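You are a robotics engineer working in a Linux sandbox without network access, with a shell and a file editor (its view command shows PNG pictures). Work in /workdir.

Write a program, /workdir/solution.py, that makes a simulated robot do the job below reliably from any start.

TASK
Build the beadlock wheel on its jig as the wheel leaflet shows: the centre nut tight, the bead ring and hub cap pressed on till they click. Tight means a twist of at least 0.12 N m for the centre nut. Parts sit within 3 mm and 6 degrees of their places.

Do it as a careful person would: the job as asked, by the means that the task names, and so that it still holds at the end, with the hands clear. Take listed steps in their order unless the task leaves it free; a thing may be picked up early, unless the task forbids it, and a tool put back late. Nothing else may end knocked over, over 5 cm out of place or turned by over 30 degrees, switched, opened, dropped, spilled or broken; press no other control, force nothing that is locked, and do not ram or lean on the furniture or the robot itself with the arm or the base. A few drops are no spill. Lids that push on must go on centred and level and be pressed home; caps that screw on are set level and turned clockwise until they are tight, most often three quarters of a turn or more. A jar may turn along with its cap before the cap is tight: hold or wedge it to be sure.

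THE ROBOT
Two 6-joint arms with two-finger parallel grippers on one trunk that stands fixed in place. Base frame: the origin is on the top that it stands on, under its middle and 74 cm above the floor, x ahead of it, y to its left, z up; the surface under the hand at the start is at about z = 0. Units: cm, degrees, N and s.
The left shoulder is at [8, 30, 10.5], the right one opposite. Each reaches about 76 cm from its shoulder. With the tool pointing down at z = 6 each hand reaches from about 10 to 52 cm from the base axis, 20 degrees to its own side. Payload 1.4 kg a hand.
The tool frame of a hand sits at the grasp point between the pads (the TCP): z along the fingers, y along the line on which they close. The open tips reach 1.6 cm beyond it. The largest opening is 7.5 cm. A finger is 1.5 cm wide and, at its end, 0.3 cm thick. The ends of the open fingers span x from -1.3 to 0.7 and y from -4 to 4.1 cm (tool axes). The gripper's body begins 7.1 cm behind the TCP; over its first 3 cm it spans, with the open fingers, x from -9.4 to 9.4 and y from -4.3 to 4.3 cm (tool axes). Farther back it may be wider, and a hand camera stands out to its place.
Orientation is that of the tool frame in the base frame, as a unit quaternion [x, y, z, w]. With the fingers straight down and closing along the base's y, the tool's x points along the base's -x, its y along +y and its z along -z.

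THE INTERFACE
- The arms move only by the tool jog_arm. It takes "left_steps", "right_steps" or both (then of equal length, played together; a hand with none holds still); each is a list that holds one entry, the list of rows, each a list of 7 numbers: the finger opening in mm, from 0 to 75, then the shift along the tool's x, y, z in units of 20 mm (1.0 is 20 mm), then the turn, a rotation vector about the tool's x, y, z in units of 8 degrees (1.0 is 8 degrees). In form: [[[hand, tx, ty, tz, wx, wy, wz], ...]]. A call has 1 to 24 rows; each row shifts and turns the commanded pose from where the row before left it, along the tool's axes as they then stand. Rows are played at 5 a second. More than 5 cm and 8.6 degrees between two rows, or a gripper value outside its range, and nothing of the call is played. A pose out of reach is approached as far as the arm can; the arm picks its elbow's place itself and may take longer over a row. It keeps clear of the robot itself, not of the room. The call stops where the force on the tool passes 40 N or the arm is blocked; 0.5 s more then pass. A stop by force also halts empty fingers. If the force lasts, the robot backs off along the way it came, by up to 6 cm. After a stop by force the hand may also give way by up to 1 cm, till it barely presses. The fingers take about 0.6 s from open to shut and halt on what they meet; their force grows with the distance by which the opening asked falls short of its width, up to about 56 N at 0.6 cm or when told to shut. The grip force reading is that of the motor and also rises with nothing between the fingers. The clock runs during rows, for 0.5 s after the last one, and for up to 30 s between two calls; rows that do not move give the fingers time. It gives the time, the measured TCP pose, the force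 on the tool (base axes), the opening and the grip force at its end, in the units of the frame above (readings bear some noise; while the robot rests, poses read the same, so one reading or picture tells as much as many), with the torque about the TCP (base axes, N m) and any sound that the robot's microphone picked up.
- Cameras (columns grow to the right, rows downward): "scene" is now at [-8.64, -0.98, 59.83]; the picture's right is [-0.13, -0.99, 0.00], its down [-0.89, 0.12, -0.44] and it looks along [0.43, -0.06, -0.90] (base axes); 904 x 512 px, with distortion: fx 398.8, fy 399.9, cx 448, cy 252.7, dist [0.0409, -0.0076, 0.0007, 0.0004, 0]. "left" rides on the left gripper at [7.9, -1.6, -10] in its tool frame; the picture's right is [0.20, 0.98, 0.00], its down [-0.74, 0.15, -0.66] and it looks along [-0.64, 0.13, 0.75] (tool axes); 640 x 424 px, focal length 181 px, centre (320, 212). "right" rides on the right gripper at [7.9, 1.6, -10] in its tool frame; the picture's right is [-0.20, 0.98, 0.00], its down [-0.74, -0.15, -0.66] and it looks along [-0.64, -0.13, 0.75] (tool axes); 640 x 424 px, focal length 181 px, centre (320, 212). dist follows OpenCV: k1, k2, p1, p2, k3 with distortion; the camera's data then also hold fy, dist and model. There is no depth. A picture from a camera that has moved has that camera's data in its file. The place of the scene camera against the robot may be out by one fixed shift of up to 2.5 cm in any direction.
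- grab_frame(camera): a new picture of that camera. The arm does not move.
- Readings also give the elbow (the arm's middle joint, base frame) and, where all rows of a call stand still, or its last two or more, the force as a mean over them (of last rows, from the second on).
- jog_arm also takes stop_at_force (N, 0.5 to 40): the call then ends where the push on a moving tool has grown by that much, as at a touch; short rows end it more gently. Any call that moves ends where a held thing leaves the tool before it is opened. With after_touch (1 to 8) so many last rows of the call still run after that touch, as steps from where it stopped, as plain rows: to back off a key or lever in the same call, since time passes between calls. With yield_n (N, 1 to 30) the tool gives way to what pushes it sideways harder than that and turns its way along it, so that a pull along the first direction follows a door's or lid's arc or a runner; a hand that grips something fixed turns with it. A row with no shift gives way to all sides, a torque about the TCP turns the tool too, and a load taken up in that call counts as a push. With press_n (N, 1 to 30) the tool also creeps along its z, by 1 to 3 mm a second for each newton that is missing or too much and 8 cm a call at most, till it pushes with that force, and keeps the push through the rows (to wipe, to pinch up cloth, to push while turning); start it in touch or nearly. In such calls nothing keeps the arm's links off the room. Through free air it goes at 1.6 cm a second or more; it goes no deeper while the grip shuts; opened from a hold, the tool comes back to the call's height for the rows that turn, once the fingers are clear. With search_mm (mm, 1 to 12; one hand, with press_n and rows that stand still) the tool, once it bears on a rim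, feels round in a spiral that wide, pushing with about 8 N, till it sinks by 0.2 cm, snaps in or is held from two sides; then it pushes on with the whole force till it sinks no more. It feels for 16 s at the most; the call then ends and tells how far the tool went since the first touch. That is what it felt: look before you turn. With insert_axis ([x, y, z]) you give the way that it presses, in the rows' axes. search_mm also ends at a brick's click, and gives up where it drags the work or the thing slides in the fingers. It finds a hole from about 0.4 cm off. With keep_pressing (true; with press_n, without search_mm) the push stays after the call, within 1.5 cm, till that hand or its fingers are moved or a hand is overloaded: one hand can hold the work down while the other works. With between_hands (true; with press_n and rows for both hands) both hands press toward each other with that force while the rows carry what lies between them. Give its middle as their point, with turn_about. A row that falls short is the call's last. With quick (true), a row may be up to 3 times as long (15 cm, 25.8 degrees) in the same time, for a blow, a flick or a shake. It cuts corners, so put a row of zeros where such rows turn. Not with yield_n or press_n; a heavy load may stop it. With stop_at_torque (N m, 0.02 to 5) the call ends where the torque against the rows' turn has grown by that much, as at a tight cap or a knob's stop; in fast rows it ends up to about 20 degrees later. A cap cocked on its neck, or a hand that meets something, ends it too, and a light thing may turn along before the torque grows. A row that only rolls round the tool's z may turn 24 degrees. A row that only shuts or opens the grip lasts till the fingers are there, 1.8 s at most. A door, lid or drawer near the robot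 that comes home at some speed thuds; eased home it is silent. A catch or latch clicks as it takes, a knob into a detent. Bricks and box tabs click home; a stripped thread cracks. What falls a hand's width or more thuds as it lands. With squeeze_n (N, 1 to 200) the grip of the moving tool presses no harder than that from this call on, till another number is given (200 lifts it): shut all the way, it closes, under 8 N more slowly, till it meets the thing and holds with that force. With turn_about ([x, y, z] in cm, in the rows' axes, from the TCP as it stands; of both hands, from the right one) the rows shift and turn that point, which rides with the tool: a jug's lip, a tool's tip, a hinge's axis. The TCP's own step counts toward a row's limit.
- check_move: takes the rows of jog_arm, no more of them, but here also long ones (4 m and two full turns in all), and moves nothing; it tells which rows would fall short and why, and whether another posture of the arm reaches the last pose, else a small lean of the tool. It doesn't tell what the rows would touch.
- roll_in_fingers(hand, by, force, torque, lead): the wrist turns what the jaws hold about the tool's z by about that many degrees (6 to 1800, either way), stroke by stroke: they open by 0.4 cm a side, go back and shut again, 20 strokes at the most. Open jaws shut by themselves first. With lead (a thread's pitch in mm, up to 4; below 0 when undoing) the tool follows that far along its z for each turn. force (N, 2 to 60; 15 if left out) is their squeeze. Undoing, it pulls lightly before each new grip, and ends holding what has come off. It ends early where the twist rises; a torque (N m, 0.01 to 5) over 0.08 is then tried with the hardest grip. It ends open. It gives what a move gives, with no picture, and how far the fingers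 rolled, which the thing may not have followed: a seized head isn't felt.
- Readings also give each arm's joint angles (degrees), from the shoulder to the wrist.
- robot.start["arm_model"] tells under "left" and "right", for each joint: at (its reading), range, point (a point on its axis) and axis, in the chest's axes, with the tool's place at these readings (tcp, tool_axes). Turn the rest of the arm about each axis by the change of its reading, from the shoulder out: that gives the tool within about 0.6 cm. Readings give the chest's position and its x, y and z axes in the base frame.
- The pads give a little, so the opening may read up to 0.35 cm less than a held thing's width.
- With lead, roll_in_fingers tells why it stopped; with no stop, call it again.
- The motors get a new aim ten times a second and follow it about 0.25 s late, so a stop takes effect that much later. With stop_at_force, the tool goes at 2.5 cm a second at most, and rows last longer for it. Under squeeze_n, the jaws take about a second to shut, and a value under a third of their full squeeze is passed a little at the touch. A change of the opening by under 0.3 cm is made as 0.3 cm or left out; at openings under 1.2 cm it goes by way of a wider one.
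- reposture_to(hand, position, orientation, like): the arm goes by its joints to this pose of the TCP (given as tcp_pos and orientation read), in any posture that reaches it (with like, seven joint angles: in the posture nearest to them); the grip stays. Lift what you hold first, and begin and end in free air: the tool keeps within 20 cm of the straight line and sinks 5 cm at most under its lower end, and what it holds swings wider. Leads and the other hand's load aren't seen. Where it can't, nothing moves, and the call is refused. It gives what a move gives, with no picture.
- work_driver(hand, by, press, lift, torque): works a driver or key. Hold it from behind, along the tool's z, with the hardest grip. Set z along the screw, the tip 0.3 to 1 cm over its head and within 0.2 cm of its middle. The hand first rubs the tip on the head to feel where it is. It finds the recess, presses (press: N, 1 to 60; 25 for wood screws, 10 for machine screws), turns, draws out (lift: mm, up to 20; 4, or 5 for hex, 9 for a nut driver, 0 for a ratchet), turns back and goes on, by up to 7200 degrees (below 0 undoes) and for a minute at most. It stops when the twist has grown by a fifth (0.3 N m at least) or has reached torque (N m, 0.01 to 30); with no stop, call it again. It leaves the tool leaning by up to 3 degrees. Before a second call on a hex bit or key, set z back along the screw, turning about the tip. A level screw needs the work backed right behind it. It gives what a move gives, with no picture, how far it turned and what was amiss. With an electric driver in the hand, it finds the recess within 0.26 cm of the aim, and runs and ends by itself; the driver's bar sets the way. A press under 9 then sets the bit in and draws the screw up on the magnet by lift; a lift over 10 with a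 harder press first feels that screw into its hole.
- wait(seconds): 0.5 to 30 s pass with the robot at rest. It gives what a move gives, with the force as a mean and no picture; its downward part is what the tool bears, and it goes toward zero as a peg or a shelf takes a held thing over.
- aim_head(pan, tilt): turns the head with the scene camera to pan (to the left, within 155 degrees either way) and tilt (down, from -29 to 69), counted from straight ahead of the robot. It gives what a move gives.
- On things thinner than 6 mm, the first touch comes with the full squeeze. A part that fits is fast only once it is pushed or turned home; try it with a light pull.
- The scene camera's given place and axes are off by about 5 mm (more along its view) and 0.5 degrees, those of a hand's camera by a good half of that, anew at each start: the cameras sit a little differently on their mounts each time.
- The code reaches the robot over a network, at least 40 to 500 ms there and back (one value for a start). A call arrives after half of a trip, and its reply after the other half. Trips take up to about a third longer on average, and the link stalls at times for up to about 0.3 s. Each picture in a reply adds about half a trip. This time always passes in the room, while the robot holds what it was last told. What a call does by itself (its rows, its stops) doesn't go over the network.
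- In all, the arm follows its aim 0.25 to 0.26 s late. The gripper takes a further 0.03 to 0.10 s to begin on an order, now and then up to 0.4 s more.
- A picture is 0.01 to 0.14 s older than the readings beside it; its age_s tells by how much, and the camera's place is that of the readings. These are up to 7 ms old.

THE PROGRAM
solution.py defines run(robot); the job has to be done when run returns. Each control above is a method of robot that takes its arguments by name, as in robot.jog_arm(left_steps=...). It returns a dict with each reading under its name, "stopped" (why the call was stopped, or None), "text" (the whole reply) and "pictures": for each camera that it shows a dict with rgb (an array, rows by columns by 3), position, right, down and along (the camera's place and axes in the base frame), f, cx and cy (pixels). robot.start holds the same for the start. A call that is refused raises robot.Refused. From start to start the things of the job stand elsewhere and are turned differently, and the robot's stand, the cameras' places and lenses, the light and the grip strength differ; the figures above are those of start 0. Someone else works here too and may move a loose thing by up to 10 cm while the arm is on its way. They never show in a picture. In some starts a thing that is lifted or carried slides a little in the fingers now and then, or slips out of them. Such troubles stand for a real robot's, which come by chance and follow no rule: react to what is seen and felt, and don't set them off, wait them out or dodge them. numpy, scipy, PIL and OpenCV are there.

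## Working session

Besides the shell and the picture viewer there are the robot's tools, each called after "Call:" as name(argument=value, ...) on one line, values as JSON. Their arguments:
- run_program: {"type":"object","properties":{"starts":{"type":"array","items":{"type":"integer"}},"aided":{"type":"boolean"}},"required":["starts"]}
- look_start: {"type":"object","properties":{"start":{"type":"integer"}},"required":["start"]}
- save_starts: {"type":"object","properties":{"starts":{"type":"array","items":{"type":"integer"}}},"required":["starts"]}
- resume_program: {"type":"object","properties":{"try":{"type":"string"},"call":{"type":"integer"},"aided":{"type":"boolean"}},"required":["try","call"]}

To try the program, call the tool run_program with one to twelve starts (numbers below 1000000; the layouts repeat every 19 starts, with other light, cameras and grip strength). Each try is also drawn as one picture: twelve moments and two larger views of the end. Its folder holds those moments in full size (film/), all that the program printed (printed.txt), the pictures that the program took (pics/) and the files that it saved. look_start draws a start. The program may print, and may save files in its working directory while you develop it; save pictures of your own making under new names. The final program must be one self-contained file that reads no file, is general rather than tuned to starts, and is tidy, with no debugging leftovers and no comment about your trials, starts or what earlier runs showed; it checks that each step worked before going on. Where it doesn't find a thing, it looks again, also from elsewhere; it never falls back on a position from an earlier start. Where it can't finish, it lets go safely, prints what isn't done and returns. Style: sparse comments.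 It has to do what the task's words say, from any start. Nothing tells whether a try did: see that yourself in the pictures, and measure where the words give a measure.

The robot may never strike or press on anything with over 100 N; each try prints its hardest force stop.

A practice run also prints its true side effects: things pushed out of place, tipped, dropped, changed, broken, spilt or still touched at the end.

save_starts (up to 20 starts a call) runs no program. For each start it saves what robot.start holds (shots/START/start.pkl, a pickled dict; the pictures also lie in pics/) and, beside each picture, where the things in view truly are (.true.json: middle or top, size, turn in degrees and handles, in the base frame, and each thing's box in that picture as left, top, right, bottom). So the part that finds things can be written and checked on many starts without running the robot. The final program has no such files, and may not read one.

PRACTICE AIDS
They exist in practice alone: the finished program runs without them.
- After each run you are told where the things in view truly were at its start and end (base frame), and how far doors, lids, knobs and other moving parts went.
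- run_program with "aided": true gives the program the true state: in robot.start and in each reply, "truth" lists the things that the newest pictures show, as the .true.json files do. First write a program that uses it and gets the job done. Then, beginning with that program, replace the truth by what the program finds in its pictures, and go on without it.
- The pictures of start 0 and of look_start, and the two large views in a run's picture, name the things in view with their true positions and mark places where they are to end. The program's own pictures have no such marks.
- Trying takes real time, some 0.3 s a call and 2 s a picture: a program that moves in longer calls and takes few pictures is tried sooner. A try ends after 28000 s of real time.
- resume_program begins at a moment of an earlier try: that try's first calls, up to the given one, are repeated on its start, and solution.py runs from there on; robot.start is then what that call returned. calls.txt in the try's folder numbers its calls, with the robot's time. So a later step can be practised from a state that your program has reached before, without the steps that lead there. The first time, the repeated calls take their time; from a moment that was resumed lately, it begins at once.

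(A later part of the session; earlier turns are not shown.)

```bash
cd /workdir && cat src/h_handling.py src/i_fastening.py src/j_job.py; cat dev/debug.py; cat resume.sh
```

```text
# ---------------------------------------------------------------- picking and placing

PAD = np.array([0, 0, FINGERTIP - 0.45])
GRIP_ROOM = 1.3


class Lost(Failure):
    """The part is not where it should be."""


def grasps(part, yaws, pitch):
    _, height, offset = part.kind.grip
    lowest = max(apply(frame(turn=-pitch * LEFT), lattice((-0.55, 0.6), [0], [FINGERTIP]) - PAD)[:, 2])
    turns = [tool_turn(yaw, pitch) for yaw in yaws]
    return [frame(part.place + (height + lowest) * UP + turn @ (side * LEFT - PAD), turn)
            for turn in turns for side in {offset, -offset}]


def look_rise(kind):
    """How far above its grasp the hand stops to look at a part."""
    return 1.5 + min(kind.shape.height - kind.grip[1], 2)


class Handling:
    def __init__(self, bench):
        self.bench, self.room, self.wheel = bench, bench.room, bench.wheel

    def cost(self, arm, pose, gap, rise, skip):
        """How awkward a pose is, if the tool must also come straight down to it from the given rise."""
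        joints = arm.solve(pose)
        margin = arm.kinematics.margin(joints)
        if margin < 3 or (margin := min(margin, arm.margin(nudged(pose, rise * UP)))) < 3:
            return np.inf
        room = self.room.elbow_room(arm, apply(pose, hand_skin(round(gap, 1))), skip)
        return (4 * max(1.6 - room, 0) ** 2 + 0.06 * max(8 - margin, 0) ** 2 + (joints[5] / 110) ** 2
                + (joints[0] / 100) ** 2 + 0.2 * max(-20 - joints[1], 0) + (max(60 - joints[2], 0) / 20) ** 2)

    def best_seat(self, arm, part, grip):
        """The cost and pose of the seat that suits this grip best."""
        kind, seats = part.kind, self.wheel.seats(part.kind)
        if kind is WEIGHT:
            # The stud has to pass between the fingers.
            facing = heading(inverse(grip)[:, 1]) - 90
            seats = [nudged(seat, turn=(heading(seat[:, 3]) + turn - facing) * UP) for seat in seats for turn in (0, 180)]
        costs = [self.cost(arm, self.wheel.pose @ seat @ inverse(grip), kind.grip[0] + GRIP_ROOM, kind.entry + 1.5,
                           [part, self.wheel]) for seat in seats]
        return min(costs), seats[np.argmin(costs)]

    def plan(self, part):
        """The arm and grasp that serve best for both picking the part up and seating it."""
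        best = np.inf, None, None
        for pitch, arm in itertools.product((0, 8, 16, 24, 32), self.bench.workers):
            floor = (pitch / 16) ** 2
            if floor > best[0]:
                break
            poses = grasps(part, heading(part.place - arm.base) + np.arange(-105, 106, 15), pitch)
            costs = [floor + self.cost(arm, pose, part.kind.grip[0] + GRIP_ROOM, look_rise(part.kind), [part])
                     + 0.5 * (norm(difference(pose, arm.pose)[1]) > 5) for pose in poses]
            for k in np.argsort(costs)[:6 if part.kind.period or part.kind is TYRE else 1]:
                if costs[k] < best[0]:
                    cost = costs[k] + self.best_seat(arm, part, inverse(poses[k]) @ part.pose)[0]
                    if cost < best[0]:
                        best = cost, arm, poses[k]
        if best[1] is None:
            raise Failure(f"no hand can bring the {part.kind.name} to the jig")
        note('plan', part.kind.name, best[1].side, best[0], 'pitch', 180 - tilt_of(best[2]), best[1].solve(best[2]))  #dbg
        return best[1:]

    def approach(self, part):
        """Brings a hand over the part, till a picture from there bears out the plan."""
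        arm, grasp = self.plan(part)
        for _ in range(4):
            self.room.make_way(arm)
            arm.opening, expected = 7.5, part.place
            self.room.travel(arm, nudged(grasp, look_rise(part.kind) * UP))
            view = arm.look()
            self.bench.review(view, but=part)
            if not self.bench.track(view, part):
                break
            looker, (arm, grasp) = arm, self.plan(part)
            if arm is looker and norm(part.place - expected) < 1.5:
                return arm, grasp
        raise Lost(f"the {part.kind.name} is not where it was")

    def pick(self, part):
        kind = part.kind
        arm, grasp = self.approach(part)
        arm.opening = min(kind.grip[0] + GRIP_ROOM, 7.5)
        above = nudged(grasp, look_rise(kind) * UP)
        if norm(difference(above, arm.pose)[1]) > 5:
            self.room.travel(arm, above)
        else:
            arm.move(above, 0.5)
        self.room.slide(arm, grasp)
        arm.settle(grasp, 0.1, 0.2)
        arm.grip = inverse(arm.pose) @ part.pose
        arm.grip[1, 3] = np.sign(arm.grip[1, 3]) * kind.grip[2]
        arm.set_fingers(0, squeeze_n=25)
        note('gripped', arm.gap, arm.reply[arm.side + '_grip_force'], arm.grip[:3, 3])  #dbg
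        if abs(arm.gap - kind.grip[0]) > 0.4:
            raise Lost(f"the fingers missed the {kind.name}")
        arm.load = part
        return arm

    @staticmethod
    def check_hold(arm):
        if arm.gap < arm.load.kind.grip[0] - 0.8:
            raise Lost(f"the {arm.load.kind.name} slipped out of the fingers")

    def measure_grip(self, arm, view):
        """Fits the held part in the picture: it may have slid along the pads or pivoted between them."""
        self.check_hold(arm)
        view, kind, tool = view.behind([self.wheel]), arm.load.kind, arm.pose
        expected = tool @ arm.grip
        lever = expected[:3, 3] - apply(tool, PAD)
        spread = [np.r_[size * axis, 0, 0, 0] for size, axis in zip((0.15, 0.03, 0.08), tool[:3, :3].T)]
        spread += [size * np.r_[np.radians(np.cross(axis, lever)), axis]
                   for size, axis in zip((0.5, 2, 2 * (kind in (REAR, TYRE))), tool[:3, :3].T)]
        pose, score = view.fit(kind.shape, expected, np.transpose(spread))
        note('  grip', *(np.array(difference(inverse(tool) @ pose, arm.grip)) * [[10], [1]]), score, likeness(view, kind, pose), arm.gap)  #dbg
        tile(view, [(kind.shape, pose)], f'grip {score:.2f}')  #dbg
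        DBG['views'][-1].update(held=KINDS.index(kind), wheel=(self.wheel.shape.tubes, self.wheel.pose))  #dbg
        arm.grip = inverse(tool) @ pose
        return Thing(kind.shape, pose)

    def line_up(self, arm, seat):
        """Holds the part just over its seat, by sight. Returns the tool's pose for the part seated."""
        for _ in range(3):
            view = arm.look()
            held = self.measure_grip(arm, view)
            goal = self.wheel.locate(view.behind([held])) @ seat @ inverse(arm.grip)
            shift, turn = difference(goal, arm.pose)
            arm.settle(nudged(goal, (arm.load.kind.entry + 0.5) * UP), sway=0.2)
            if norm(shift[:2]) < 0.3 and norm(turn) < 3:
                break
        return goal

    def work_in(self, arm, goal):
        """Lowers the part on the arm's own give, and circles where it catches."""
        radius = 0
        while radius < 0.55:
            height = arm.pose[2, 3] - goal[2, 3]
            push = nudged(goal, max(height - (0.6 if radius else 1.2), -0.4) * UP)
            circle = [nudged(push, radius * spoke) for spoke in compass(12)] + [push] if radius else []
            arm.follow(line(nudged(goal, height * UP), push, 0.25) + circle + [push], free=False)
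            left = arm.pose[2, 3] - goal[2, 3]
            note('  work', radius, height, '->', difference(arm.pose, goal)[0] * 10, arm.force, arm.gap)  #dbg
            self.check_hold(arm)
            if left < max(0.2, min(0.45, arm.load.kind.entry / 2)) and push[2, 3] < goal[2, 3] - 0.2:
                return True
            radius = radius + 0.17 if left > push[2, 3] - goal[2, 3] + 0.3 else 0
        return False

    def seat(self, arm):
        """Carries the held part to the wheel and sets it in its place."""
        part, kind = arm.load, arm.load.kind
        _, seat = self.best_seat(arm, part, arm.grip)

        def hover():
            return nudged(self.wheel.pose @ seat @ inverse(arm.grip), (kind.entry + 0.6) * UP)

        self.room.travel(arm, self.room.raised(arm, hover(), self.room.clear_height(arm, hover(), 0.6)))
        if arm.pose[2, 3] > hover()[2, 3] + 1:
            self.measure_grip(arm, arm.look())
        self.room.slide(arm, hover())
        for _ in range(3):
            if self.work_in(arm, self.line_up(arm, seat)):
                return seat
            arm.move(nudged(arm.pose, (hover()[2, 3] - arm.pose[2, 3]) * UP), free=False)
        raise Failure(f"the {kind.name} would not go into its place")

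    def let_go(self, arm):
        arm.set_fingers(arm.gap + (0.6 if arm.load.kind is WEIGHT else 0.9))
        arm.load = None
        self.room.rise(arm)
        arm.set_fingers(7.5)

    def put_back(self, arm):
        goal = arm.load.pose @ inverse(arm.grip)
        self.room.travel(arm, nudged(goal, 0.8 * UP))
        arm.move(nudged(goal, -0.2 * UP), 0.3, free=False)
        self.let_go(arm)

    def check_seated(self, arm, kind, seat):
        view = arm.look()
        expected = self.wheel.locate(view) @ seat
        if self.wheel.score < 0.08: raise RuntimeError('wheel gone')  #dbg
        view = view.behind([self.wheel])
        view.blockers[-1] = Shape(*self.wheel.shape.tubes[:-len(kind.shape.tubes)]), self.wheel.pose
        pose, score = view.fit(kind.shape, expected, [0.1, 0.1, 0.05, 1, 1, 0])
        note('seated', kind.name, *(np.array(difference(pose, expected)) * [[10], [1]]), score, likeness(view, kind, pose))  #dbg
        tile(view, [(kind.shape, pose)], 'seated')  #dbg

    def fit(self, part):
        arm = self.pick(part)
        seat = self.seat(arm)
        self.room.things.remove(part)
        self.wheel.add(part.kind, seat)
        self.let_go(arm)
        self.check_seated(arm, part.kind, seat)
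        return arm


# ---------------------------------------------------------------- pressing and tightening

NUT_TRAVEL, THREAD_PITCH = 0.7, 0.125
NUT_TORQUE = 0.24
PEG_PLAY = 8


class Fastening:
    def __init__(self, bench):
        self.bench, self.room, self.wheel = bench, bench.room, bench.wheel

    def over_stud(self, arm, centre, height, turn=0, pitch=0):
        """The tool's pose with the fingertips at this height on the wheel's axis."""
        turned = tool_turn(heading(centre - arm.base) + turn, pitch)
        return frame(centre * (1, 1, 0) + height * UP - turned @ (-0.05, 0, FINGERTIP), turned)

    def reach_over(self, height, opening, turn=0):
        """Brings the handier arm over the stud. Returns it, and where it sees the wheel."""
        def handiness(arm):
            margin = arm.margin(self.over_stud(arm, self.wheel.place, height + 1))
            return min(margin, 6) + (not self.room.parked(arm))

        arm = max(self.bench.workers, key=handiness)
        self.room.make_way(arm)
        arm.opening = 7.5
        pose = self.over_stud(arm, self.wheel.place, height, turn)
        self.room.travel(arm, self.room.raised(arm, pose, pose[2, 3] + 1))
        centre = self.wheel.locate(arm.look())[:3, 3]
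        arm.set_fingers(opening)
        return arm, centre

    def press_home(self, kind):
        top = kind.seat + kind.shape.height
        for turn in (0, 70, -70):
            arm, centre = self.reach_over(top, 4.6 if kind is BEAD else 0, turn)
            pose = self.over_stud(arm, centre, top, turn)
            arm.settle(nudged(pose, 0.4 * UP), 0.1, 0.2)
            arm.move(pose, 0.25, free=False)
            heard = len(arm.sounds)
            for force in range(6, 35, 4):
                arm.press(pose, force)
                note('  press', force, *(np.array(difference(arm.pose, pose)) * [[10], [1]]), arm.force)  #dbg
                if clicked := "snap" in arm.sounds[heard:]:
                    break
            arm.press(pose, 0)
            self.room.rise(arm)
            if clicked:
                return
        raise Failure(f"the {kind.name} did not click")

    def tighten(self):
        arm, centre = self.reach_over(NUT.seat + 0.3, 3.0)
        turned = 0

        def pose(turn):
            sunk = min(turned / 360 * THREAD_PITCH, NUT_TRAVEL)
            return self.over_stud(arm, centre, NUT.seat + 0.3 - 0.72 * sunk, turn)

        def angle():
            return wrap(heading(arm.pose[:, 1]) - heading(pose(0)[:, 1]))

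        def swing(to, **options):
            steps = np.linspace(angle(), to, int(abs(to - angle()) / 6.2) + 2)[1:]
            arm.follow([pose(turn) for turn in steps], **options)

        span = [turn for turn in range(-115, 116, 5) if arm.margin(nudged(pose(turn), 0.8 * UP)) > 4]
        for _ in range(20):
            swing(span[-1])
            arm.settle(pose(span[-1]), 0.12, 0.15)
            arm.set_fingers(0, squeeze_n=28)
            try:
                swing(span[0], free=False, stop_at_torque=0.12)
                snug = False
            except Stopped:
                snug = True
            turned += span[-1] - angle()
            note('  stroke', turned, difference(arm.pose, pose(angle()))[0] * 10, arm.force, arm.torque, arm.gap)  #dbg
            arm.set_fingers(3.0)
            if snug:
                break
        swing(40)
        arm.settle(pose(40), 0.08, 0.15)
        arm.look()  #dbg
        arm.set_fingers(0, squeeze_n=45)
        for turn in range(37, -60, -3):
            arm.follow([pose(turn)], free=False)
            note('  twist', turn, angle(), difference(arm.pose, pose(angle()))[0] * 10, arm.force, arm.torque, arm.gap)  #dbg
            if arm.torque[2] > NUT_TORQUE:
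                break
        arm.look()  #dbg
        swing(angle() + PEG_PLAY, free=False)
        arm.set_fingers(3.0)
        self.room.rise(arm)
        self.wheel.fitted[-1] = NUT, (NUT.seat - NUT_TRAVEL) * UP
        self.wheel.reshape()
        arm.set_fingers(7.5); self.wheel.locate(arm.look())  #dbg


# ---------------------------------------------------------------- the job

class Job:
    def __init__(self, robot):
        self.room = Room([Arm(robot, side) for side in ("left", "right")])
        self.bench = Bench(robot, self.room)

    def free_hands(self):
        """Puts down what is still held. Returns where a part was lost, if one was."""
        spot = None
        for arm in self.room.arms:
            if arm.load is not None:
                arm.set_fingers(0)
                if abs(arm.gap - arm.load.kind.grip[0]) < 0.5:
                    Handling(self.bench).put_back(arm)
                else:
                    arm.load, spot = None, arm.pose[:3, 3]
            if not self.room.parked(arm):
                arm.set_fingers(arm.gap + 1)
                self.room.rise(arm, Room.CLUTTER + 4)
                arm.set_fingers(7.5)
        return spot

    def fit(self, kind):
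        for _ in range(5):
            part = self.bench.find(kind)
            try:
                return Handling(self.bench).fit(part)
            except Failure as trouble:
                print(f"Trying again: {trouble}")
                note('TROUBLE', trouble)  #dbg
                spot = self.free_hands()
                if spot is not None or isinstance(trouble, Lost):
                    self.room.things.remove(part)
                    self.lost = kind, part.place if spot is None else spot; checkpoint(self, 'lost')  #dbg
                    self.bench.search(kind, part.place if spot is None else spot)
        raise Failure(f"the {kind.name} could not be fitted")

    def build(self):
        if self.bench.jig is None:  #dbg
            self.bench.set_up()  #dbg
        for kind in KINDS:
            while self.bench.wheel.count(kind) < kind.count:
                checkpoint(self, kind.name)  #dbg
                self.fit(kind)
                if kind is NUT:
                    Fastening(self.bench).tighten()
                elif kind in (BEAD, CAP):
                    Fastening(self.bench).press_home(kind)
        checkpoint(self, 'end')  #dbg
        self.room.make_way(None)
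        self.bench.scene()  #dbg


def run(robot):
    if 'RESUME' in globals(): DBG['calls'] = RESUME_AT; return restore(robot, RESUME).build()  #dbg
    Job(robot).build()


import pickle, time, traceback
np.set_printoptions(precision=2, suppress=True, linewidth=200)
DBG = dict(notes=[], tiles=[], views=[], trace=[], calls=0, states={})
def note(*a):
    DBG['notes'].append(f"[{DBG['calls']}] " + ' '.join(f'{x:.2f}' if isinstance(x, (float, np.floating)) else str(x) for x in a))
def overlay(view, items, size=500, box=None, pad=8, gamma=.6):
    pix = [view.edges(s, p, gap=2)[1] for s, p in items]
    if box is None:
        a = np.vstack(pix[:2] + [view.project(items[0][1][None, :3, 3])]); c = (a.min(0) + a.max(0)) / 2; h = max((a.max(0) - a.min(0)).max() / 2 + pad, 28)
    else: c, h = np.array(box[:2]), box[2]
    k = size / 2 / h; M = np.array([[k, 0, size / 2 - k * c[0]], [0, k, size / 2 - k * c[1]]])
    im = cv2.warpAffine(view.image, M, (size, size), flags=cv2.INTER_CUBIC); im = (255 * (np.clip(im, 0, 255) / 255) ** gamma).astype('u1')[..., ::-1].copy()
    for px, col in zip(pix, [(255, 255, 0), (255, 0, 255), (0, 255, 0), (0, 0, 255)] * 9):
        for u in px: cv2.circle(im, tuple(np.round((u - c) * k + size / 2).astype(int).tolist()), int(size > 330), col, -1)
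    return im
def label(im, t):
    cv2.putText(im, t, (3, 14), 0, 0.45, (0, 0, 0), 3); cv2.putText(im, t, (3, 14), 0, 0.45, (0, 255, 255), 1); return im
def sheet(ims, cols, out):
    ims = list(ims)
    while len(ims) % cols: ims.append(ims[0] * 0)
    cv2.imwrite(out, np.vstack([np.hstack(ims[i:i + cols]) for i in range(0, len(ims), cols)]))
def tile(view, items, text):
    DBG['tiles'].append((DBG['calls'], text, cv2.imencode('.png', label(overlay(view, items, 300), f"{DBG['calls']} {text}"))[1]))
def keep(arm, view):
    view.call = DBG['calls']
    DBG['views'].append(dict(call=DBG['calls'], pic=DBG['pic'], pose=view.pose, side=arm and arm.side, tool=arm and arm.pose, gap=arm and arm.gap, grip=arm and arm.grip, truth=DBG.get('truth')))
    return view
def trace(arm, rows, options):
    DBG['trace'].append((DBG['calls'], arm.side, rows, arm.aim, arm.joints, 0, arm.force, arm.torque, arm.pose, arm.gap))
def checkpoint(job, name):
    note('=====', name)
    import io
    class P(pickle.Pickler):
        def persistent_id(s, o):
            if isinstance(o, Spy): return 'robot'
            if isinstance(o, type) and o.__name__ in ('Job', 'Arm', 'Room', 'Thing', 'Shape', 'Kinematics', 'Bench', 'Handling', 'Fastening', 'Wheel'): return o.__name__
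            if isinstance(o, Kind): return 'K' + str(KINDS.index(o))
    f = io.BytesIO(); P(f).dump(job); DBG['states'][DBG['calls']] = f.getvalue()
def restore(robot, blob):
    import io
    class U(pickle.Unpickler):
        def persistent_load(s, i): return robot if i == 'robot' else globals()[i] if i in globals() else KINDS[int(i[1:])]
    job = U(io.BytesIO(blob)).load()
    for t in job.room.things:
        if t.kind: t.shape = t.kind.shape
    return job
class Spy:
    def __init__(s, robot): s.robot, s.start, s.Refused = robot, robot.start, robot.Refused
    def __getattr__(s, name):
        def call(**k):
            DBG['calls'] += 1
            r = getattr(s.robot, name)(**k)
            if r.get('pictures'):
                p = dict(list(r['pictures'].values())[0]); p['rgb'] = cv2.imencode('.png', np.ascontiguousarray(p['rgb']))[1]; DBG['pic'] = p; DBG['truth'] = r.get('truth')
            extra = {a: b for a, b in r.items() if a not in s.start and a not in ('truth',) and 'mean' not in a and 'joints allow' not in a and a != 'taken'}
            if extra and name != 'check_move': note('EXTRA', name, extra)
            return r
        return call
_run = run
def run(robot):
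    t = time.process_time()
    try: _run(Spy(robot))
    except Exception: print(traceback.format_exc()[-900:]); note(traceback.format_exc())
    print('calls', DBG['calls'], 'pics', len(DBG['views']), 'cpu', round(time.process_time() - t))
    open('notes.txt', 'w').write('\n'.join(DBG['notes']) + '\n')
    pickle.dump(DBG, open('dbg.pkl', 'wb'))
#!/bin/bash
# resume.sh TRY CALL [exp]: dev build that resumes from a checkpoint
cd /workdir; python3 - "$@" <<'P'
import sys,pickle
d=pickle.load(open(f'runs/{sys.argv[1]}/dbg.pkl','rb')); c=int(sys.argv[2])
open('/tmp/res.py','w').write((open(sys.argv[3]).read() if len(sys.argv)>3 else '')+f"\nRESUME={d['states'][c]!r}\nRESUME_AT={c}\n")
P
./build.sh dev /tmp/res.py
```

```bash
cd /workdir && ls dev exp runs | head -150; cat dev/lib.py; cat dev/mock.py
```

```text
dev:
ba.py
base0.py
crops.py
debug.py
ed.py
explore_common.py
fing.py
fitmodel.py
geo1.py
geo2.py
kin.py
lib.py
mock.py
mont.py
recal.py
slides.py
t.py
t2.py
tiles.py
truth.py
vv.py
where.py

exp:
e1.py
e2.py
e3.py
e4.py
e5.py
e6.py
e7.py
tyre.py

runs:
002_start0
003_start0
004_start1
004_start2
005_start1
005_start9
006_start17
006_start9
007_start4
007_start6
008_start2
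009_start2
010_start0
010_start1
010_start4
011_start2
012_start2
013_start0
013_start2
014_start0
014_start2
015_start0
015_start2
016_start0
017_start0
018_start0
019_start0
020_start0
021_start0
022_start0
023_start0
024_start0
024_start1
024_start2
024_start4
025_start0
025_start2
025_start4
026_start0
026_start2
026_start3
026_start4
026_start7
026_start8
import glob,pickle,sys
import numpy as np
def run(r): pass
for _f in sorted(glob.glob('/workdir/src/*.py'))+['/workdir/dev/debug.py']: exec(compile(open(_f).read(),_f,'exec'))
def load(r): return pickle.load(open(glob.glob(f'/workdir/runs/{r}')[0]+'/dbg.pkl','rb'))
def view_of(e):
    p=dict(e['pic']); p['rgb']=cv2.imdecode(p['rgb'],1)
    v=View(p,e['pose'],[(hand_solid(e['gap']),e['tool'])] if e['side'] else []); v.call=e['call']; return v
def things(e):
    T=e['truth'] or []
    return (T.get('things') or [t for v in T.values() for t in v]) if isinstance(T,dict) else T
def job_at(d,call=None):
    return restore(None,d['states'][max(c for c in d['states'] if call is None or c<=call)])
def offset(d):
    "vision frame minus truth"
    tr=next(t['centre'] for e in d['views'] for t in things(e) if t['name']=='scrap tray')
    return job_at(d).bench.jig.place-(tr[0]-.95,tr[1]-34,0)
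from lib import *
import lib, json
NM={'tyre':'crawler tyre'}
class Mock:
    class Refused(Exception): pass
    def __init__(s,i):
        s.start=pickle.load(open(f'/workdir/shots/{i}/start.pkl','rb')); s.r=dict(s.start); s.n=0; s.width=0
        s.k={d:Kinematics(s.start['arm_model'][d],frame(s.start['chest position'])) for d in ('left','right')}; s.p={d:s.k[d].tool for d in s.k}
    def jog_arm(s,left_steps=None,right_steps=None,**o):
        d='left' if left_steps else 'right'; DBG['calls']+=1
        for r in (left_steps or right_steps)[0]:
            assert norm(np.array(r[1:4]))*2<5 and norm(np.array(r[4:]))*8<8.6
            s.p[d]=s.p[d]@frame(np.array(r[1:4])*2,np.array(r[4:])*8); s.n+=1
        q=s.k[d].solve(s.p[d]); s.r.update({d+'_tcp_pos':s.p[d][:3,3],d+'_orientation':Rotation.from_matrix(s.p[d][:3,:3]).as_quat(),d+'_joint angles':np.insert(q,2,0),d+'_finger_gap':max(r[0]/10,s.width)})
        return dict(s.r)
def make(i):
    m=Mock(i); job=Job(m); b=job.bench; T={}
    for c in ('scene','left','right'):
        for t in json.load(open(f'/workdir/shots/{i}/pics/000_{c}.true.json'))['things']: T[t['name'],tuple(t['centre'])]=t
    tr=next(t['centre'] for t in T.values() if t['name']=='gearbox leaflet'); J=frame([tr[0]-33.85,tr[1]-49.5,0])
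    for a in job.room.arms: job.room.park(a)
    b.jig=Thing(JIG_PLATE,J); b.wheel=Wheel(b.jig); b.workers=[a for a in job.room.arms if viewpoints(job.room,a,J[:3,3]+UP,10)]; job.room.things+=[b.jig,b.wheel]
    lib.tally=lambda v,k,m,*a:[(frame([*t['centre'][:2],0],(t['yaw'])*UP),1) for t in T.values() if t['name']==NM.get(k.name,k.name)]
    b.survey([],KINDS); return m,job
if __name__=='__main__':
  for i in map(int,sys.argv[1:] or range(19)):
    m,job=make(i); b,h,room=job.bench,Handling(job.bench),job.room; out=[]; t=time.time()
    for k in KINDS:
        for part in [p for p in b.loose if p.kind is k]:
            try:
                arm,g=h.plan(part); c=float(DBG['notes'][-1].split(' pitch')[0].split()[-1]); room.make_way(arm); arm.opening=k.grip[0]+1.3; m.width=0
                cl=room.elbow_room(arm,apply(g,hand_skin(round(arm.opening,1))),[part])
                room.travel(arm,nudged(g,look_rise(k)*UP)); room.slide(arm,g); m.width=k.grip[0]; arm.set_fingers(0); arm.load=part; arm.grip=inverse(arm.pose)@part.pose
                seat=h.best_seat(arm,part,arm.grip)[1]; goal=b.wheel.pose@seat@inverse(arm.grip); room.travel(arm,nudged(goal,(k.entry+.6)*UP)); arm.move(goal); arm.load=None; room.things.remove(part); b.wheel.add(k,seat); room.rise(arm)
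                out.append(f"{k.name[:2]}:{arm.side[0]}{180-tilt_of(g):.0f}"+(f"c{c:.0f}" if c>5 else '')+(f"!{cl:.1f}" if cl<1 else ''))
            except Failure as e: out.append(f'{k.name}: {e}'); arm.load=None
    print(i,''.join(a.side[0] for a in b.workers),*out,m.n,round(time.time()-t))
```

```bash
cd /workdir && ls runs/026_start0 runs/026_start0/film | head -40; cat dev/truth.py dev/slides.py dev/tiles.py dev/ed.py; grep -v 'settle\|EXTRA' runs/026_start0/notes.txt | cut -c1-170 | sed -n 1,110p
```

```text
runs/026_start0:
calls.txt
dbg.pkl
film
film.png
notes.txt
pics
printed.txt
solution.py

runs/026_start0/film:
00_0s.png
01_36s.png
02_67s.png
03_116s.png
04_169s.png
05_243s.png
06_307s.png
07_427s.png
08_531s.png
09_738s.png
10_870s.png
11_956s.png
import sys,pickle,glob,numpy as np
d=pickle.load(open(glob.glob(f'/workdir/runs/{sys.argv[1]}')[0]+'/dbg.pkl','rb'))
lo,hi=(map(int,sys.argv[2:4]) if len(sys.argv)>3 else (0,9999)); last={}
for e in d['views']:
    T=e['truth'] or []
    if isinstance(T,dict): T=T.get('things') or [t for v in T.values() for t in v]
    out=[]
    for t in T:
        k=t['name']; c=(*t['centre'],t.get('yaw',0)/50)
        L=last.setdefault(k,[])
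        if not any(np.abs(np.array(c)-o).max()<.06 for o in (L if 'weight' in k or 'thumb' in k else L[-1:])):
            if L and ('weight' not in k or len(L)>=4) and 'thumb' not in k: out.append(f"{k[:7]} {t['centre']} {t.get('yaw'):.0f} t{t.get('tilt')}"+(f" {t['size']}" if '-s' in sys.argv else ''))
            L.append(c)
    if out and lo<=e['call']<=hi: print(e['call'],' | '.join(out))
from lib import *
NM={'tyre':'crawler tyre'}
def held_cases(pattern):
    for r in sorted(glob.glob(f'/workdir/runs/{pattern}')):
        r=r.split('/')[-1]; d=load(r); off=offset(d); lastgrip=-1
        picks=[int(n[1:n.index(']')]) for n in d['notes'] if 'gripped' in n]
        for e in d['views']:
            if 'held' not in e: continue
            k=KINDS[e['held']]; ex=e['tool']@e['grip']; c=apply(ex,UP*k.shape.height/2)
            ts=[t for t in things(e) if t['name']==NM.get(k.name,k.name)]
            if not ts: continue
            t=min(ts,key=lambda t:norm(t['centre']+off-c)); g=max(p for p in picks if p<e['call'])
            mid=t['size'][2]/2
            yield r,e,k,np.array(t['centre'])+off,mid,t,g!=lastgrip
            lastgrip=g
if __name__=='__main__':
    S={}
    for r,e,k,c,mid,t,first in held_cases(sys.argv[1]):
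        if first:
            ex=e['tool']@e['grip']; dv=(c-apply(ex,UP*mid))@e['tool'][:3,:3]*10; S.setdefault(k.name,[]).append(dv)
            if norm(dv)>2.8 or abs(t['tilt']-tilt_of(ex))>3: print(r,e['call'],k.name,dv.round(1),t['tilt'],round(tilt_of(ex)))
    for k,v in S.items(): print(k,len(v),np.median(v,0).round(1),(1.48*np.median(np.abs(v-np.median(v,0)),0)).round(1))
import sys,pickle,cv2,numpy as np,glob
d=pickle.load(open(glob.glob(f'/workdir/runs/{sys.argv[1]}')[0]+'/dbg.pkl','rb'))
lo,hi=map(int,sys.argv[2:4]); key=sys.argv[4] if len(sys.argv)>4 else ''
ims=[cv2.imdecode(t[2],1) for t in d['tiles'] if lo<=t[0]<=hi and key in t[1]][:25]; c=min(5,len(ims))
while len(ims)%c: ims.append(ims[0]*0)
cv2.imwrite('/workdir/v/a.png',np.vstack([np.hstack(ims[i:i+c]) for i in range(0,len(ims),c)]))
def sub(f,a,b,n=1):
    f='/workdir/'+f; s=open(f).read(); assert a in s,(f,a); assert n!=1 or s.count(a)==1,('many',f,a); open(f,'w').write(s.replace(a,b))
[23] mount left [ 0.12 -0.48 -0.49] [-0.    0.01 -0.01] 0.79
[23] cal left [-0.07  0.34 -0.73  0.98  0.09  1.66] [-0.77  0.47 -0.12 -0.22  0.98  0.02] 0.78 10 [28.64  3.73 -0.  ]
[45] mount right [-0.21  0.17 -0.13] [ 0.01  0.01 -0.01] 0.80
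[45] cal right [-0.8   0.61 -1.12  2.97 -0.23 -3.69] [-1.09  0.16 -0.14 -0.22  0.98 -0.65] 0.93 19 [28.31  3.42 -0.  ]
[47] found inner ring [8.85 6.13] 0.59
[47] found brass weight [31.44 -9.39] 0.57
[47] found brass weight [17.68 -0.25] 0.56
[47] found hub cap [40.87 -6.4 ] 0.54
[47] found bead ring [47.24  3.32] 0.52
[47] found brass weight [33.15 -5.06] 0.51
[47] found front rim half [38.56  1.93] 0.50
[47] found tyre [44.98 16.12] 0.49
[47] found brass weight [ 33.02 -26.27] 0.43
[47] found centre nut [ 11.4  -11.74] 0.40
[47] found rear rim half [31.96 15.3 ] 0.38
[47]   spurned front rim half [51.   21.82] 0.28
[47]   spurned hub cap [41.86 36.45] 0.28
[47]   spurned hub cap [42.   41.59] 0.26
[47]   spurned front rim half [48.46 19.38] 0.24
[47]   spurned front rim half [49.78 18.27] 0.21
[47]   spurned front rim half [51.56 19.69] 0.21
[47]   spurned rear rim half [32.14 12.96] 0.15
[47] ===== rear rim half
[47] plan rear rim half left 0.81 pitch 0.00 [ 28.46  19.75 105.53  54.06  89.25  -2.09]
[49]   track rear rim half [0.16 0.08 0.  ] [0.   0.   6.72] 0.37 0.37 17
[49] plan rear rim half left 0.31 pitch 0.00 [ 28.18  19.95 105.25  54.13  89.26  -2.09]
[52] gripped 4.72 21.40 [ 0.03 -0.    2.28]
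[55]   grip [-0.26  0.13 -0.84] [-0.2  -1.06  1.38] 0.38 0.24 4.72
[55]   wheel [0.47 0.23 0.12] -0.66 0.80
[59]   work 0 0.92 -> [ 0.25  0.48 -0.98] [ 0.8 -0.9  2.2] 4.72
[63]   wheel [ 0.25  0.32 -0.12] -0.65 0.39
[63] seated rear rim half [ 0.31 -0.06  0.15] [-0.8  -1.33  0.  ] 0.39 0.31
[63] ===== brass weight
[63] plan brass weight right 0.99 pitch 0.00 [39.59 25.31 95.48 56.6  89.77  3.45]
[67]   track brass weight [ 0.09 -0.08  0.  ] [0. 0. 0.] 0.43 0.43 20
[67]   track brass weight [ 0.04 -0.09  0.  ] [0. 0. 0.] 0.52 0.52 17
[67] plan brass weight right 0.49 pitch 0.00 [39.42 25.26 95.55 56.57 89.78  3.45]
[70] gripped 1.06 24.50 [-0.07 -0.    2.84]
[72]   grip [-0.97 -0.07  0.06] [ 0.09  0.08 -0.  ] 0.39 0.23 1.06
[74]   grip [ 0.08 -0.38 -0.41] [0.31 2.07 0.  ] 0.35 0.20 1.06
[74]   wheel [ 0.54  0.32 -0.16] 0.02 0.39
[76]   work 0 1.44 -> [0.12 0.12 0.66] [ 1.5 -0.4  0. ] 1.06
[77]   work 0 0.07 -> [-0.28  0.62 -1.36] [ 0.2 -0.1  2.6] 1.06
[81]   wheel [-0.24 -0.06  0.02] -0.76 0.34
[81] seated brass weight [-0.34 -0.22 -0.12] [-0.08  0.18 -0.  ] 0.50 0.35
[81] ===== brass weight
[81] plan brass weight left 1.17 pitch 0.00 [65.75 23.77 97.27 57.69 88.92 10.98]
[86]   track brass weight [-0.12  0.02  0.  ] [0. 0. 0.] 0.47 0.47 17
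[86] plan brass weight left 0.68 pitch 0.00 [65.94 23.64 97.46 57.63 88.92 10.98]
[89] gripped 1.06 26.80 [-0.06 -0.    2.82]
[91]   grip [-0.63 -0.11  0.19] [ 0.1  -1.46 -0.  ] 0.42 0.41 1.06
[93]   grip [0.06 0.08 0.17] [-0.07 -1.14 -0.  ] 0.07 0.03 1.06
[93]   wheel [ 0.13 -0.36 -0.37] -0.76 0.39
[96]   work 0 1.49 -> [-0.06  0.12  1.  ] [ 0.  -0.6 -0.8] 1.06
[97]   work 0 0.10 -> [ 0.28 -0.58 -0.67] [ 0.4 -0.7  4.1] 1.06
[101]   wheel [-1.17  0.03 -0.19] -0.64 0.40
[101] seated brass weight [-0.06  0.01 -0.01] [-0.06  0.09  0.  ] 0.34 0.22
[101] ===== brass weight
[101] plan brass weight left 1.19 pitch 0.00 [46.37 48.04 58.2  72.68 89.01 53.25]
[103]   track brass weight [-0.24 -0.02  0.  ] [0. 0. 0.] 0.52 0.52 17
[103] plan brass weight left 0.69 pitch 0.00 [46.61 47.62 58.94 72.36 89.01 53.23]
[106] gripped 1.09 26.90 [-0.04 -0.    2.78]
[108]   grip [ 1.3   0.48 -0.04] [-0.32  0.82 -0.  ] -0.05 -0.00 1.09
[110]   grip [0.23 0.17 0.08] [-0.14  0.45 -0.  ] -0.01 0.00 1.09
[110]   wheel [-0.36 -0.5  -0.11] -0.88 0.34
[113]   work 0 1.58 -> [ 0.23 -0.07  6.26] [1.1 0.6 2.7] 1.09
[114]   work 0 0.63 -> [0.29 0.08 5.87] [ 0.6 -1.7  8.1] 1.09
[115]   work 0.17 0.59 -> [-0.1   0.34  6.15] [0.  0.5 2.6] 1.09
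[116]   work 0.34 0.62 -> [ 0.1  -0.3   6.12] [1.1 0.4 3.2] 1.09
[117]   work 0.51 0.61 -> [ 0.48 -0.27  6.04] [0.  0.1 2.8] 1.09
[119]   grip [-0.8  -0.05  0.19] [ 0.04 -1.52  0.  ] 0.06 0.03 1.09
[119]   wheel [ 0.12 -0.46  0.01] -0.28 0.39
[124]   work 0 1.41 -> [ 0.32 -0.55  5.79] [-0.3  0.8  1.9] 1.09
[125]   work 0.17 0.58 -> [ 0.47 -0.45  5.98] [ 0.1 -0.1  4. ] 1.09
[126]   work 0.34 0.60 -> [-0.14 -1.13  5.98] [ 0.6 -0.8  3.5] 1.09
[127]   work 0.51 0.60 -> [-0.6   1.06 -0.51] [ 0.  -0.2  1. ] 1.09
[128]   work 0 -0.05 -> [-0.28  1.17 -1.53] [ 0.5  0.5 -0.2] 1.09
[132]   wheel [-0.78 -0.88 -0.16] -0.96 0.37
[132] seated brass weight [-0.23  0.17 -0.04] [ 0.   -0.09 -0.  ] 0.41 0.30
[132] ===== brass weight
[132] plan brass weight right 1.09 pitch 8.00 [  8.87   6.33 119.25  43.9   90.3    3.72]
[135]   track brass weight [ 0.05 -0.06  0.  ] [0. 0. 0.] 0.38 0.38 17
[135] plan brass weight right 0.59 pitch 8.00 [  8.73   6.42 119.15  43.91  90.31   3.72]
[138] gripped 1.09 27.00 [ 0.18 -0.    2.78]
[141]   grip [-2.25 -0.26  0.09] [ 0.2 -2.2  0. ] 0.49 0.45 1.09
[143]   grip [-0.59  0.11 -0.14] [-0.05  0.21 -0.  ] 0.00 0.00 1.09
[143]   wheel [-0.07 -0.11 -0.28] -2.17 0.44
[148]   work 0 1.26 -> [0.79 0.81 2.12] [ 0.   0.1 -0.1] 1.09
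[149]   work 0 0.21 -> [ 0.6   1.24 -0.19] [0.2 0.  2.4] 1.09
[153]   wheel [-0.3  -0.13 -0.02] -1.71 0.40
[153] seated brass weight [-0.23  0.   -0.03] [ 0.09 -0.01  0.  ] 0.41 0.19
[153] ===== inner ring
[153] plan inner ring left 1.48 pitch 0.00 [ 73.51   2.56 124.46  51.67  88.87  49.27]
[157]   track inner ring [-0.03 -0.03  0.  ] [0. 0. 0.] 0.46 0.46 17
[157] plan inner ring left 1.00 pitch 0.00 [ 73.59   2.62 124.4   51.67  88.87  49.28]
[160] gripped 5.31 21.70 [0.07 0.   2.68]
[164]   grip [ 0.12 -0.2  -1.15] [0.54 0.51 0.  ] 0.37 0.14 5.31
[164]   wheel [-0.08 -0.52 -0.14] -2.39 0.33
[169]   work 0 1.95 -> [-0.05  0.39  8.87] [-0.4  0.7  0.9] 5.31
[170]   work 0 0.89 -> [-0.3   0.15  0.28] [-0.2  1.   2.1] 5.31
[174]   wheel [ 0.17 -0.4  -0.15] -2.39 0.41
[174] seated inner ring [ 0.41 -0.14  0.08] [-0.43 -0.83 -0.  ] 0.59 0.26
[174] ===== tyre
[174] plan tyre left 0.69 pitch 0.00 [11.62 43.57 63.15 72.64 89.49  6.35]
[176]   track tyre [-0.2   0.08  0.  ] [0. 0. 0.] 0.31 0.31 19
[176] plan tyre left 0.19 pitch 0.00 [11.57 42.98 64.17 72.21 89.49  6.32]
[179] gripped 3.53 21.30 [-0.07 -4.3   4.47]
[182]   grip [-1.11 -0.09 -0.53] [ 0.85 -1.08 -0.18] 0.30 0.29 3.50
[182]   wheel [-0.16  0.38 -0.08] -2.39 0.23
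[185]   work 0 3.14 -> [-0.33 -0.14 19.54] [ 1.  -0.2 -0.8] 3.50
```

View /workdir/start0/pics/000_scene.png

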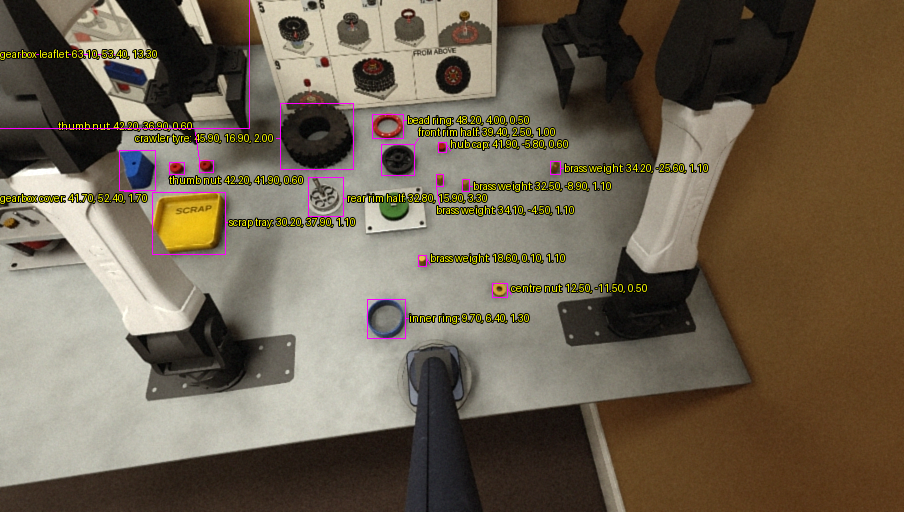

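```bash
cd /workdir/dev && python3 tiles.py 026_start0 60 150 grip; grep -v 'settle\|EXTRA' ../runs/026_start0/notes.txt | cut -c1-150 | sed -n 111,200p
```

```text
[186]   work 0 1.95 -> [-0.96  0.41  6.15] [ 0.2 -0.6  0. ] 3.50
[187]   work 0 0.61 -> [ 0.41 -0.28 -0.4 ] [ 0.7 -0.3  2.6] 3.50
[191]   wheel [ 0.03 -0.16 -0.  ] -2.39 0.38
[191] seated tyre [0.18 1.15 0.89] [1.13 0.08 0.  ] 0.32 0.31
[191] ===== front rim half
[191] plan front rim half left 0.63 pitch 0.00 [39.83 50.39 54.39 74.25 89.12 -2.05]
[193]   track front rim half [-0.07  0.02  0.  ] [ 0.    0.   24.43] 0.23 0.23 17
[193] plan front rim half left 0.75 pitch 0.00 [39.87 50.16 54.81 74.07 89.12 -2.05]
[197] gripped 1.78 20.90 [ 0.03 -0.    2.84]
[200]   grip [ 0.    0.16 -1.23] [-0.1  -1.09  0.  ] 0.16 0.17 1.78
[200]   wheel [ 0.12 -0.24 -0.03] -2.39 0.21
[203]   work 0 4.12 -> [ 0.44 -0.34 29.22] [ 0.5  0.2 -0.6] 1.78
[204]   work 0 2.92 -> [ 0.36  0.49 16.97] [-0.3 -0.8 -0.9] 1.78
[205]   work 0 1.70 -> [ 0.22 -0.1   3.23] [-0.1 -0.9  0.3] 1.78
[206]   work 0 0.32 -> [ 0.36 -0.38  0.27] [ 2.1 -0.6  2.9] 1.78
[210]   wheel [-0.29 -0.23  0.27] -2.39 0.20
[210] seated front rim half [ 0.3  -0.02  0.56] [-0.13 -1.24 -0.  ] 0.20 0.20
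[210] ===== bead ring
[210] plan bead ring left 1.81 pitch 0.00 [26.83 53.55 50.72 74.88 89.22 97.99]
[213]   track bead ring [-0.07  0.07  0.  ] [0. 0. 0.] 0.37 0.37 16
[213] plan bead ring left 1.28 pitch 0.00 [26.79 53.21 51.34 74.59 89.22 97.98]
[217] gripped 5.68 22.40 [ 0.02 -0.    1.79]
[221]   grip [ 0.25 -0.12 -0.1 ] [ 0.39 -0.61  0.  ] 0.47 0.35 5.68
[221]   wheel [-0.33 -0.36 -0.09] -2.39 0.14
[223]   work 0 0.84 -> [ 0.1  -0.25  1.51] [-0.2 -0.3  2.9] 5.68
[227]   wheel [ 0.06 -0.42  1.32] -2.39 0.45
[227] seated bead ring [-0.63  0.23  1.3 ] [-0.28 -0.77 -0.  ] 0.59 0.45
[229]   wheel [ 0.12 -0.59  0.73] -2.39 0.39
[233]   press 6 [ 0.63 -0.4   0.8 ] [ 0.08 -0.1   0.05] [ 0.  -0.2  6.7]
[234]   press 10 [ 0.6  -0.46  0.33] [ 0.08 -0.06  0.  ] [0.  0.6 9.3]
[235]   press 14 [ 0.71 -0.3  -0.16] [ 0.09 -0.04 -0.05] [-0.1 -0.4 14.2]
[236]   press 18 [ 0.62 -0.23 -0.41] [ 0.16  0.03 -0.05] [-0.6  0.  17.1]
[237]   press 22 [ 0.76 -0.37 -1.91] [0.18 0.26 0.01] [ 0.9 -0.9 21.4]
[239] ===== centre nut
[239] plan centre nut left 1.65 pitch 8.00 [81.63 36.77 77.67 55.85 88.86 -2.02]
[241]   track centre nut [ 0.03 -0.2   0.  ] [0. 0. 0.] 0.34 0.34 15
[241] plan centre nut left 1.15 pitch 8.00 [81.63 37.26 76.86 56.17 88.86 -2.01]
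[245] gripped 2.05 21.80 [0.05 0.   1.91]
[248]   grip [ 2.22 -0.07 -0.91] [ 0.12 -1.56  0.  ] 0.46 0.34 1.98
[248]   wheel [-0.19 -0.14  0.81] -2.39 0.38
[253]   work 0 1.40 -> [ 0.13 -0.36  2.13] [ 0.5 -0.5  0.5] 1.98
[254]   work 0 0.21 -> [ 0.34 -0.54 -0.95] [-0.5  0.4  2.5] 1.98
[258]   wheel [-0.52 -0.07  1.04] -2.39 0.49
[258] seated centre nut [-0.29  0.57  0.64] [-0.66 -0.99  0.  ] 0.60 0.41
[260]   wheel [-0.33 -0.36  0.91] -2.39 0.49
[267]   stroke 229.29 [ 0.63  0.98 -1.04] [-0.1  0.   0.6] [0.01 0.01 0.04] 2.05
[274]   stroke 458.52 [ 1.17  0.89 -0.13] [-0.1 -1.3  0.3] [-0.01 -0.03  0.  ] 2.08
[281]   stroke 687.87 [0.7  0.54 0.7 ] [-0.1  0.4  0.9] [-0.12 -0.01  0.04] 2.11
[288]   stroke 917.10 [0.82 1.27 1.34] [-1.2  0.6 -0.1] [ 0.05 -0.04  0.01] 2.08
[295]   stroke 1146.55 [1.2  1.25 0.46] [-0.1 -1.6 -1.8] [-0.11  0.    0.03] 2.08
[302]   stroke 1376.16 [ 0.4   1.18 -0.55] [ 0.5 -0.1 -0.9] [-0.02 -0.05  0.02] 1.95
[309]   stroke 1605.73 [ 2.    2.05 -1.52] [-0.2  0.7 -2. ] [ 0.06 -0.01 -0.01] 1.98
[317]   stroke 1835.02 [1.23 1.11 0.65] [ 1.3 -1.7  0.4] [0.01 0.08 0.  ] 1.95
[324]   stroke 2064.45 [ 1.06  1.36 -0.13] [ 0.  -1.1  0.2] [-0.03  0.05 -0.02] 1.95
[331] STOP stopped in row 17 (left hand): the torque grew by the amount asked; the commanded pose is now the measured one [28.19  3.5   9.16] [ 1.4 -0
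[331]   stroke 2162.87 [-0.5   0.9  -0.32] [ 1.4 -0.9  0.6] [-0.06  0.03  0.  ] 1.95
[337]   twist 37 37.97 [-0.31  0.46 -1.04] [-1.7  1.2 -1.5] [-0.05 -0.01  0.08] 2.08
[338]   twist 34 35.13 [-0.34  0.31 -1.09] [-1.   1.  -2.2] [-0.01  0.01  0.13] 2.08
[339]   twist 31 32.59 [ 0.06  0.48 -1.09] [-0.8  1.5 -1.1] [-0.02 -0.02  0.1 ] 2.08
[340]   twist 28 29.33 [-0.23 -0.02 -1.02] [-1.2  1.1 -2. ] [-0.06  0.01  0.16] 2.08
[341]   twist 25 26.69 [-0.42  0.25 -0.87] [ 0.4  1.1 -2.7] [-0.03  0.03  0.16] 2.08
[342]   twist 22 23.58 [ 0.03  0.51 -1.13] [ 0.1  0.7 -2.5] [0.   0.03 0.17] 2.08
[343]   twist 19 20.46 [-0.38  0.5  -1.08] [ 0.1  0.9 -1.5] [-0.04 -0.05  0.13] 2.08
[344]   twist 16 17.61 [-0.03  0.27 -0.98] [-0.8  0.5 -1.8] [0.04 0.03 0.17] 2.08
[345]   twist 13 14.80 [-0.12  0.39 -0.98] [-1.9  1.4 -1.8] [-0.01  0.03  0.19] 2.08
[346]   twist 10 11.98 [-0.22  0.41 -0.99] [-0.2  0.2 -1.9] [-0.01  0.01  0.19] 2.08
[347]   twist 7 8.89 [-0.07  0.57 -0.82] [ 0.2  0.1 -2.6] [0.06 0.02 0.25] 2.08
[353]   wheel [-0.58 -0.65  0.3 ] -2.39 0.54
[353] ===== hub cap
[353] plan hub cap right 1.19 pitch 8.00 [34.63 38.1  76.56 54.58 89.83  3.58]
[357]   track hub cap [-0.04  0.1   0.  ] [0. 0. 0.] 0.44 0.44 16
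[357] plan hub cap right 0.70 pitch 8.00 [34.77 38.16 76.46 54.62 89.83  3.57]
[360] gripped 1.42 21.70 [ 0.14 -0.    2.  ]
[363]   grip [-0.54 -0.02 -0.3 ] [0.03 1.49 0.  ] 0.27 0.12 1.42
[363]   wheel [-0.44 -0.1   0.18] -2.39 0.39
[367]   work 0 1.12 -> [-1.    0.6   1.44] [0.9 0.8 2.6] 1.42
[368]   work 0 0.14 -> [-0.68  0.36  1.08] [-0.1  0.6  4.1] 1.42
[372]   wheel [-0.39  0.07 -0.14] -2.39 0.38
[372] seated hub cap [-0.03  0.15 -0.01] [ 0.1   0.21 -0.  ] 0.18 0.12
[376]   wheel [-0.53 -0.23  0.67] -2.39 0.52
[381]   press 6 [0.   0.23 0.18] [-0.08  0.03 -0.04] [-0.1  0.1  5.5]
[382]   press 10 [ 0.28  0.01 -1.24] [-0.05  0.04 -0.03] [-1.7  0.8  8.2]
[384] ===== end
```

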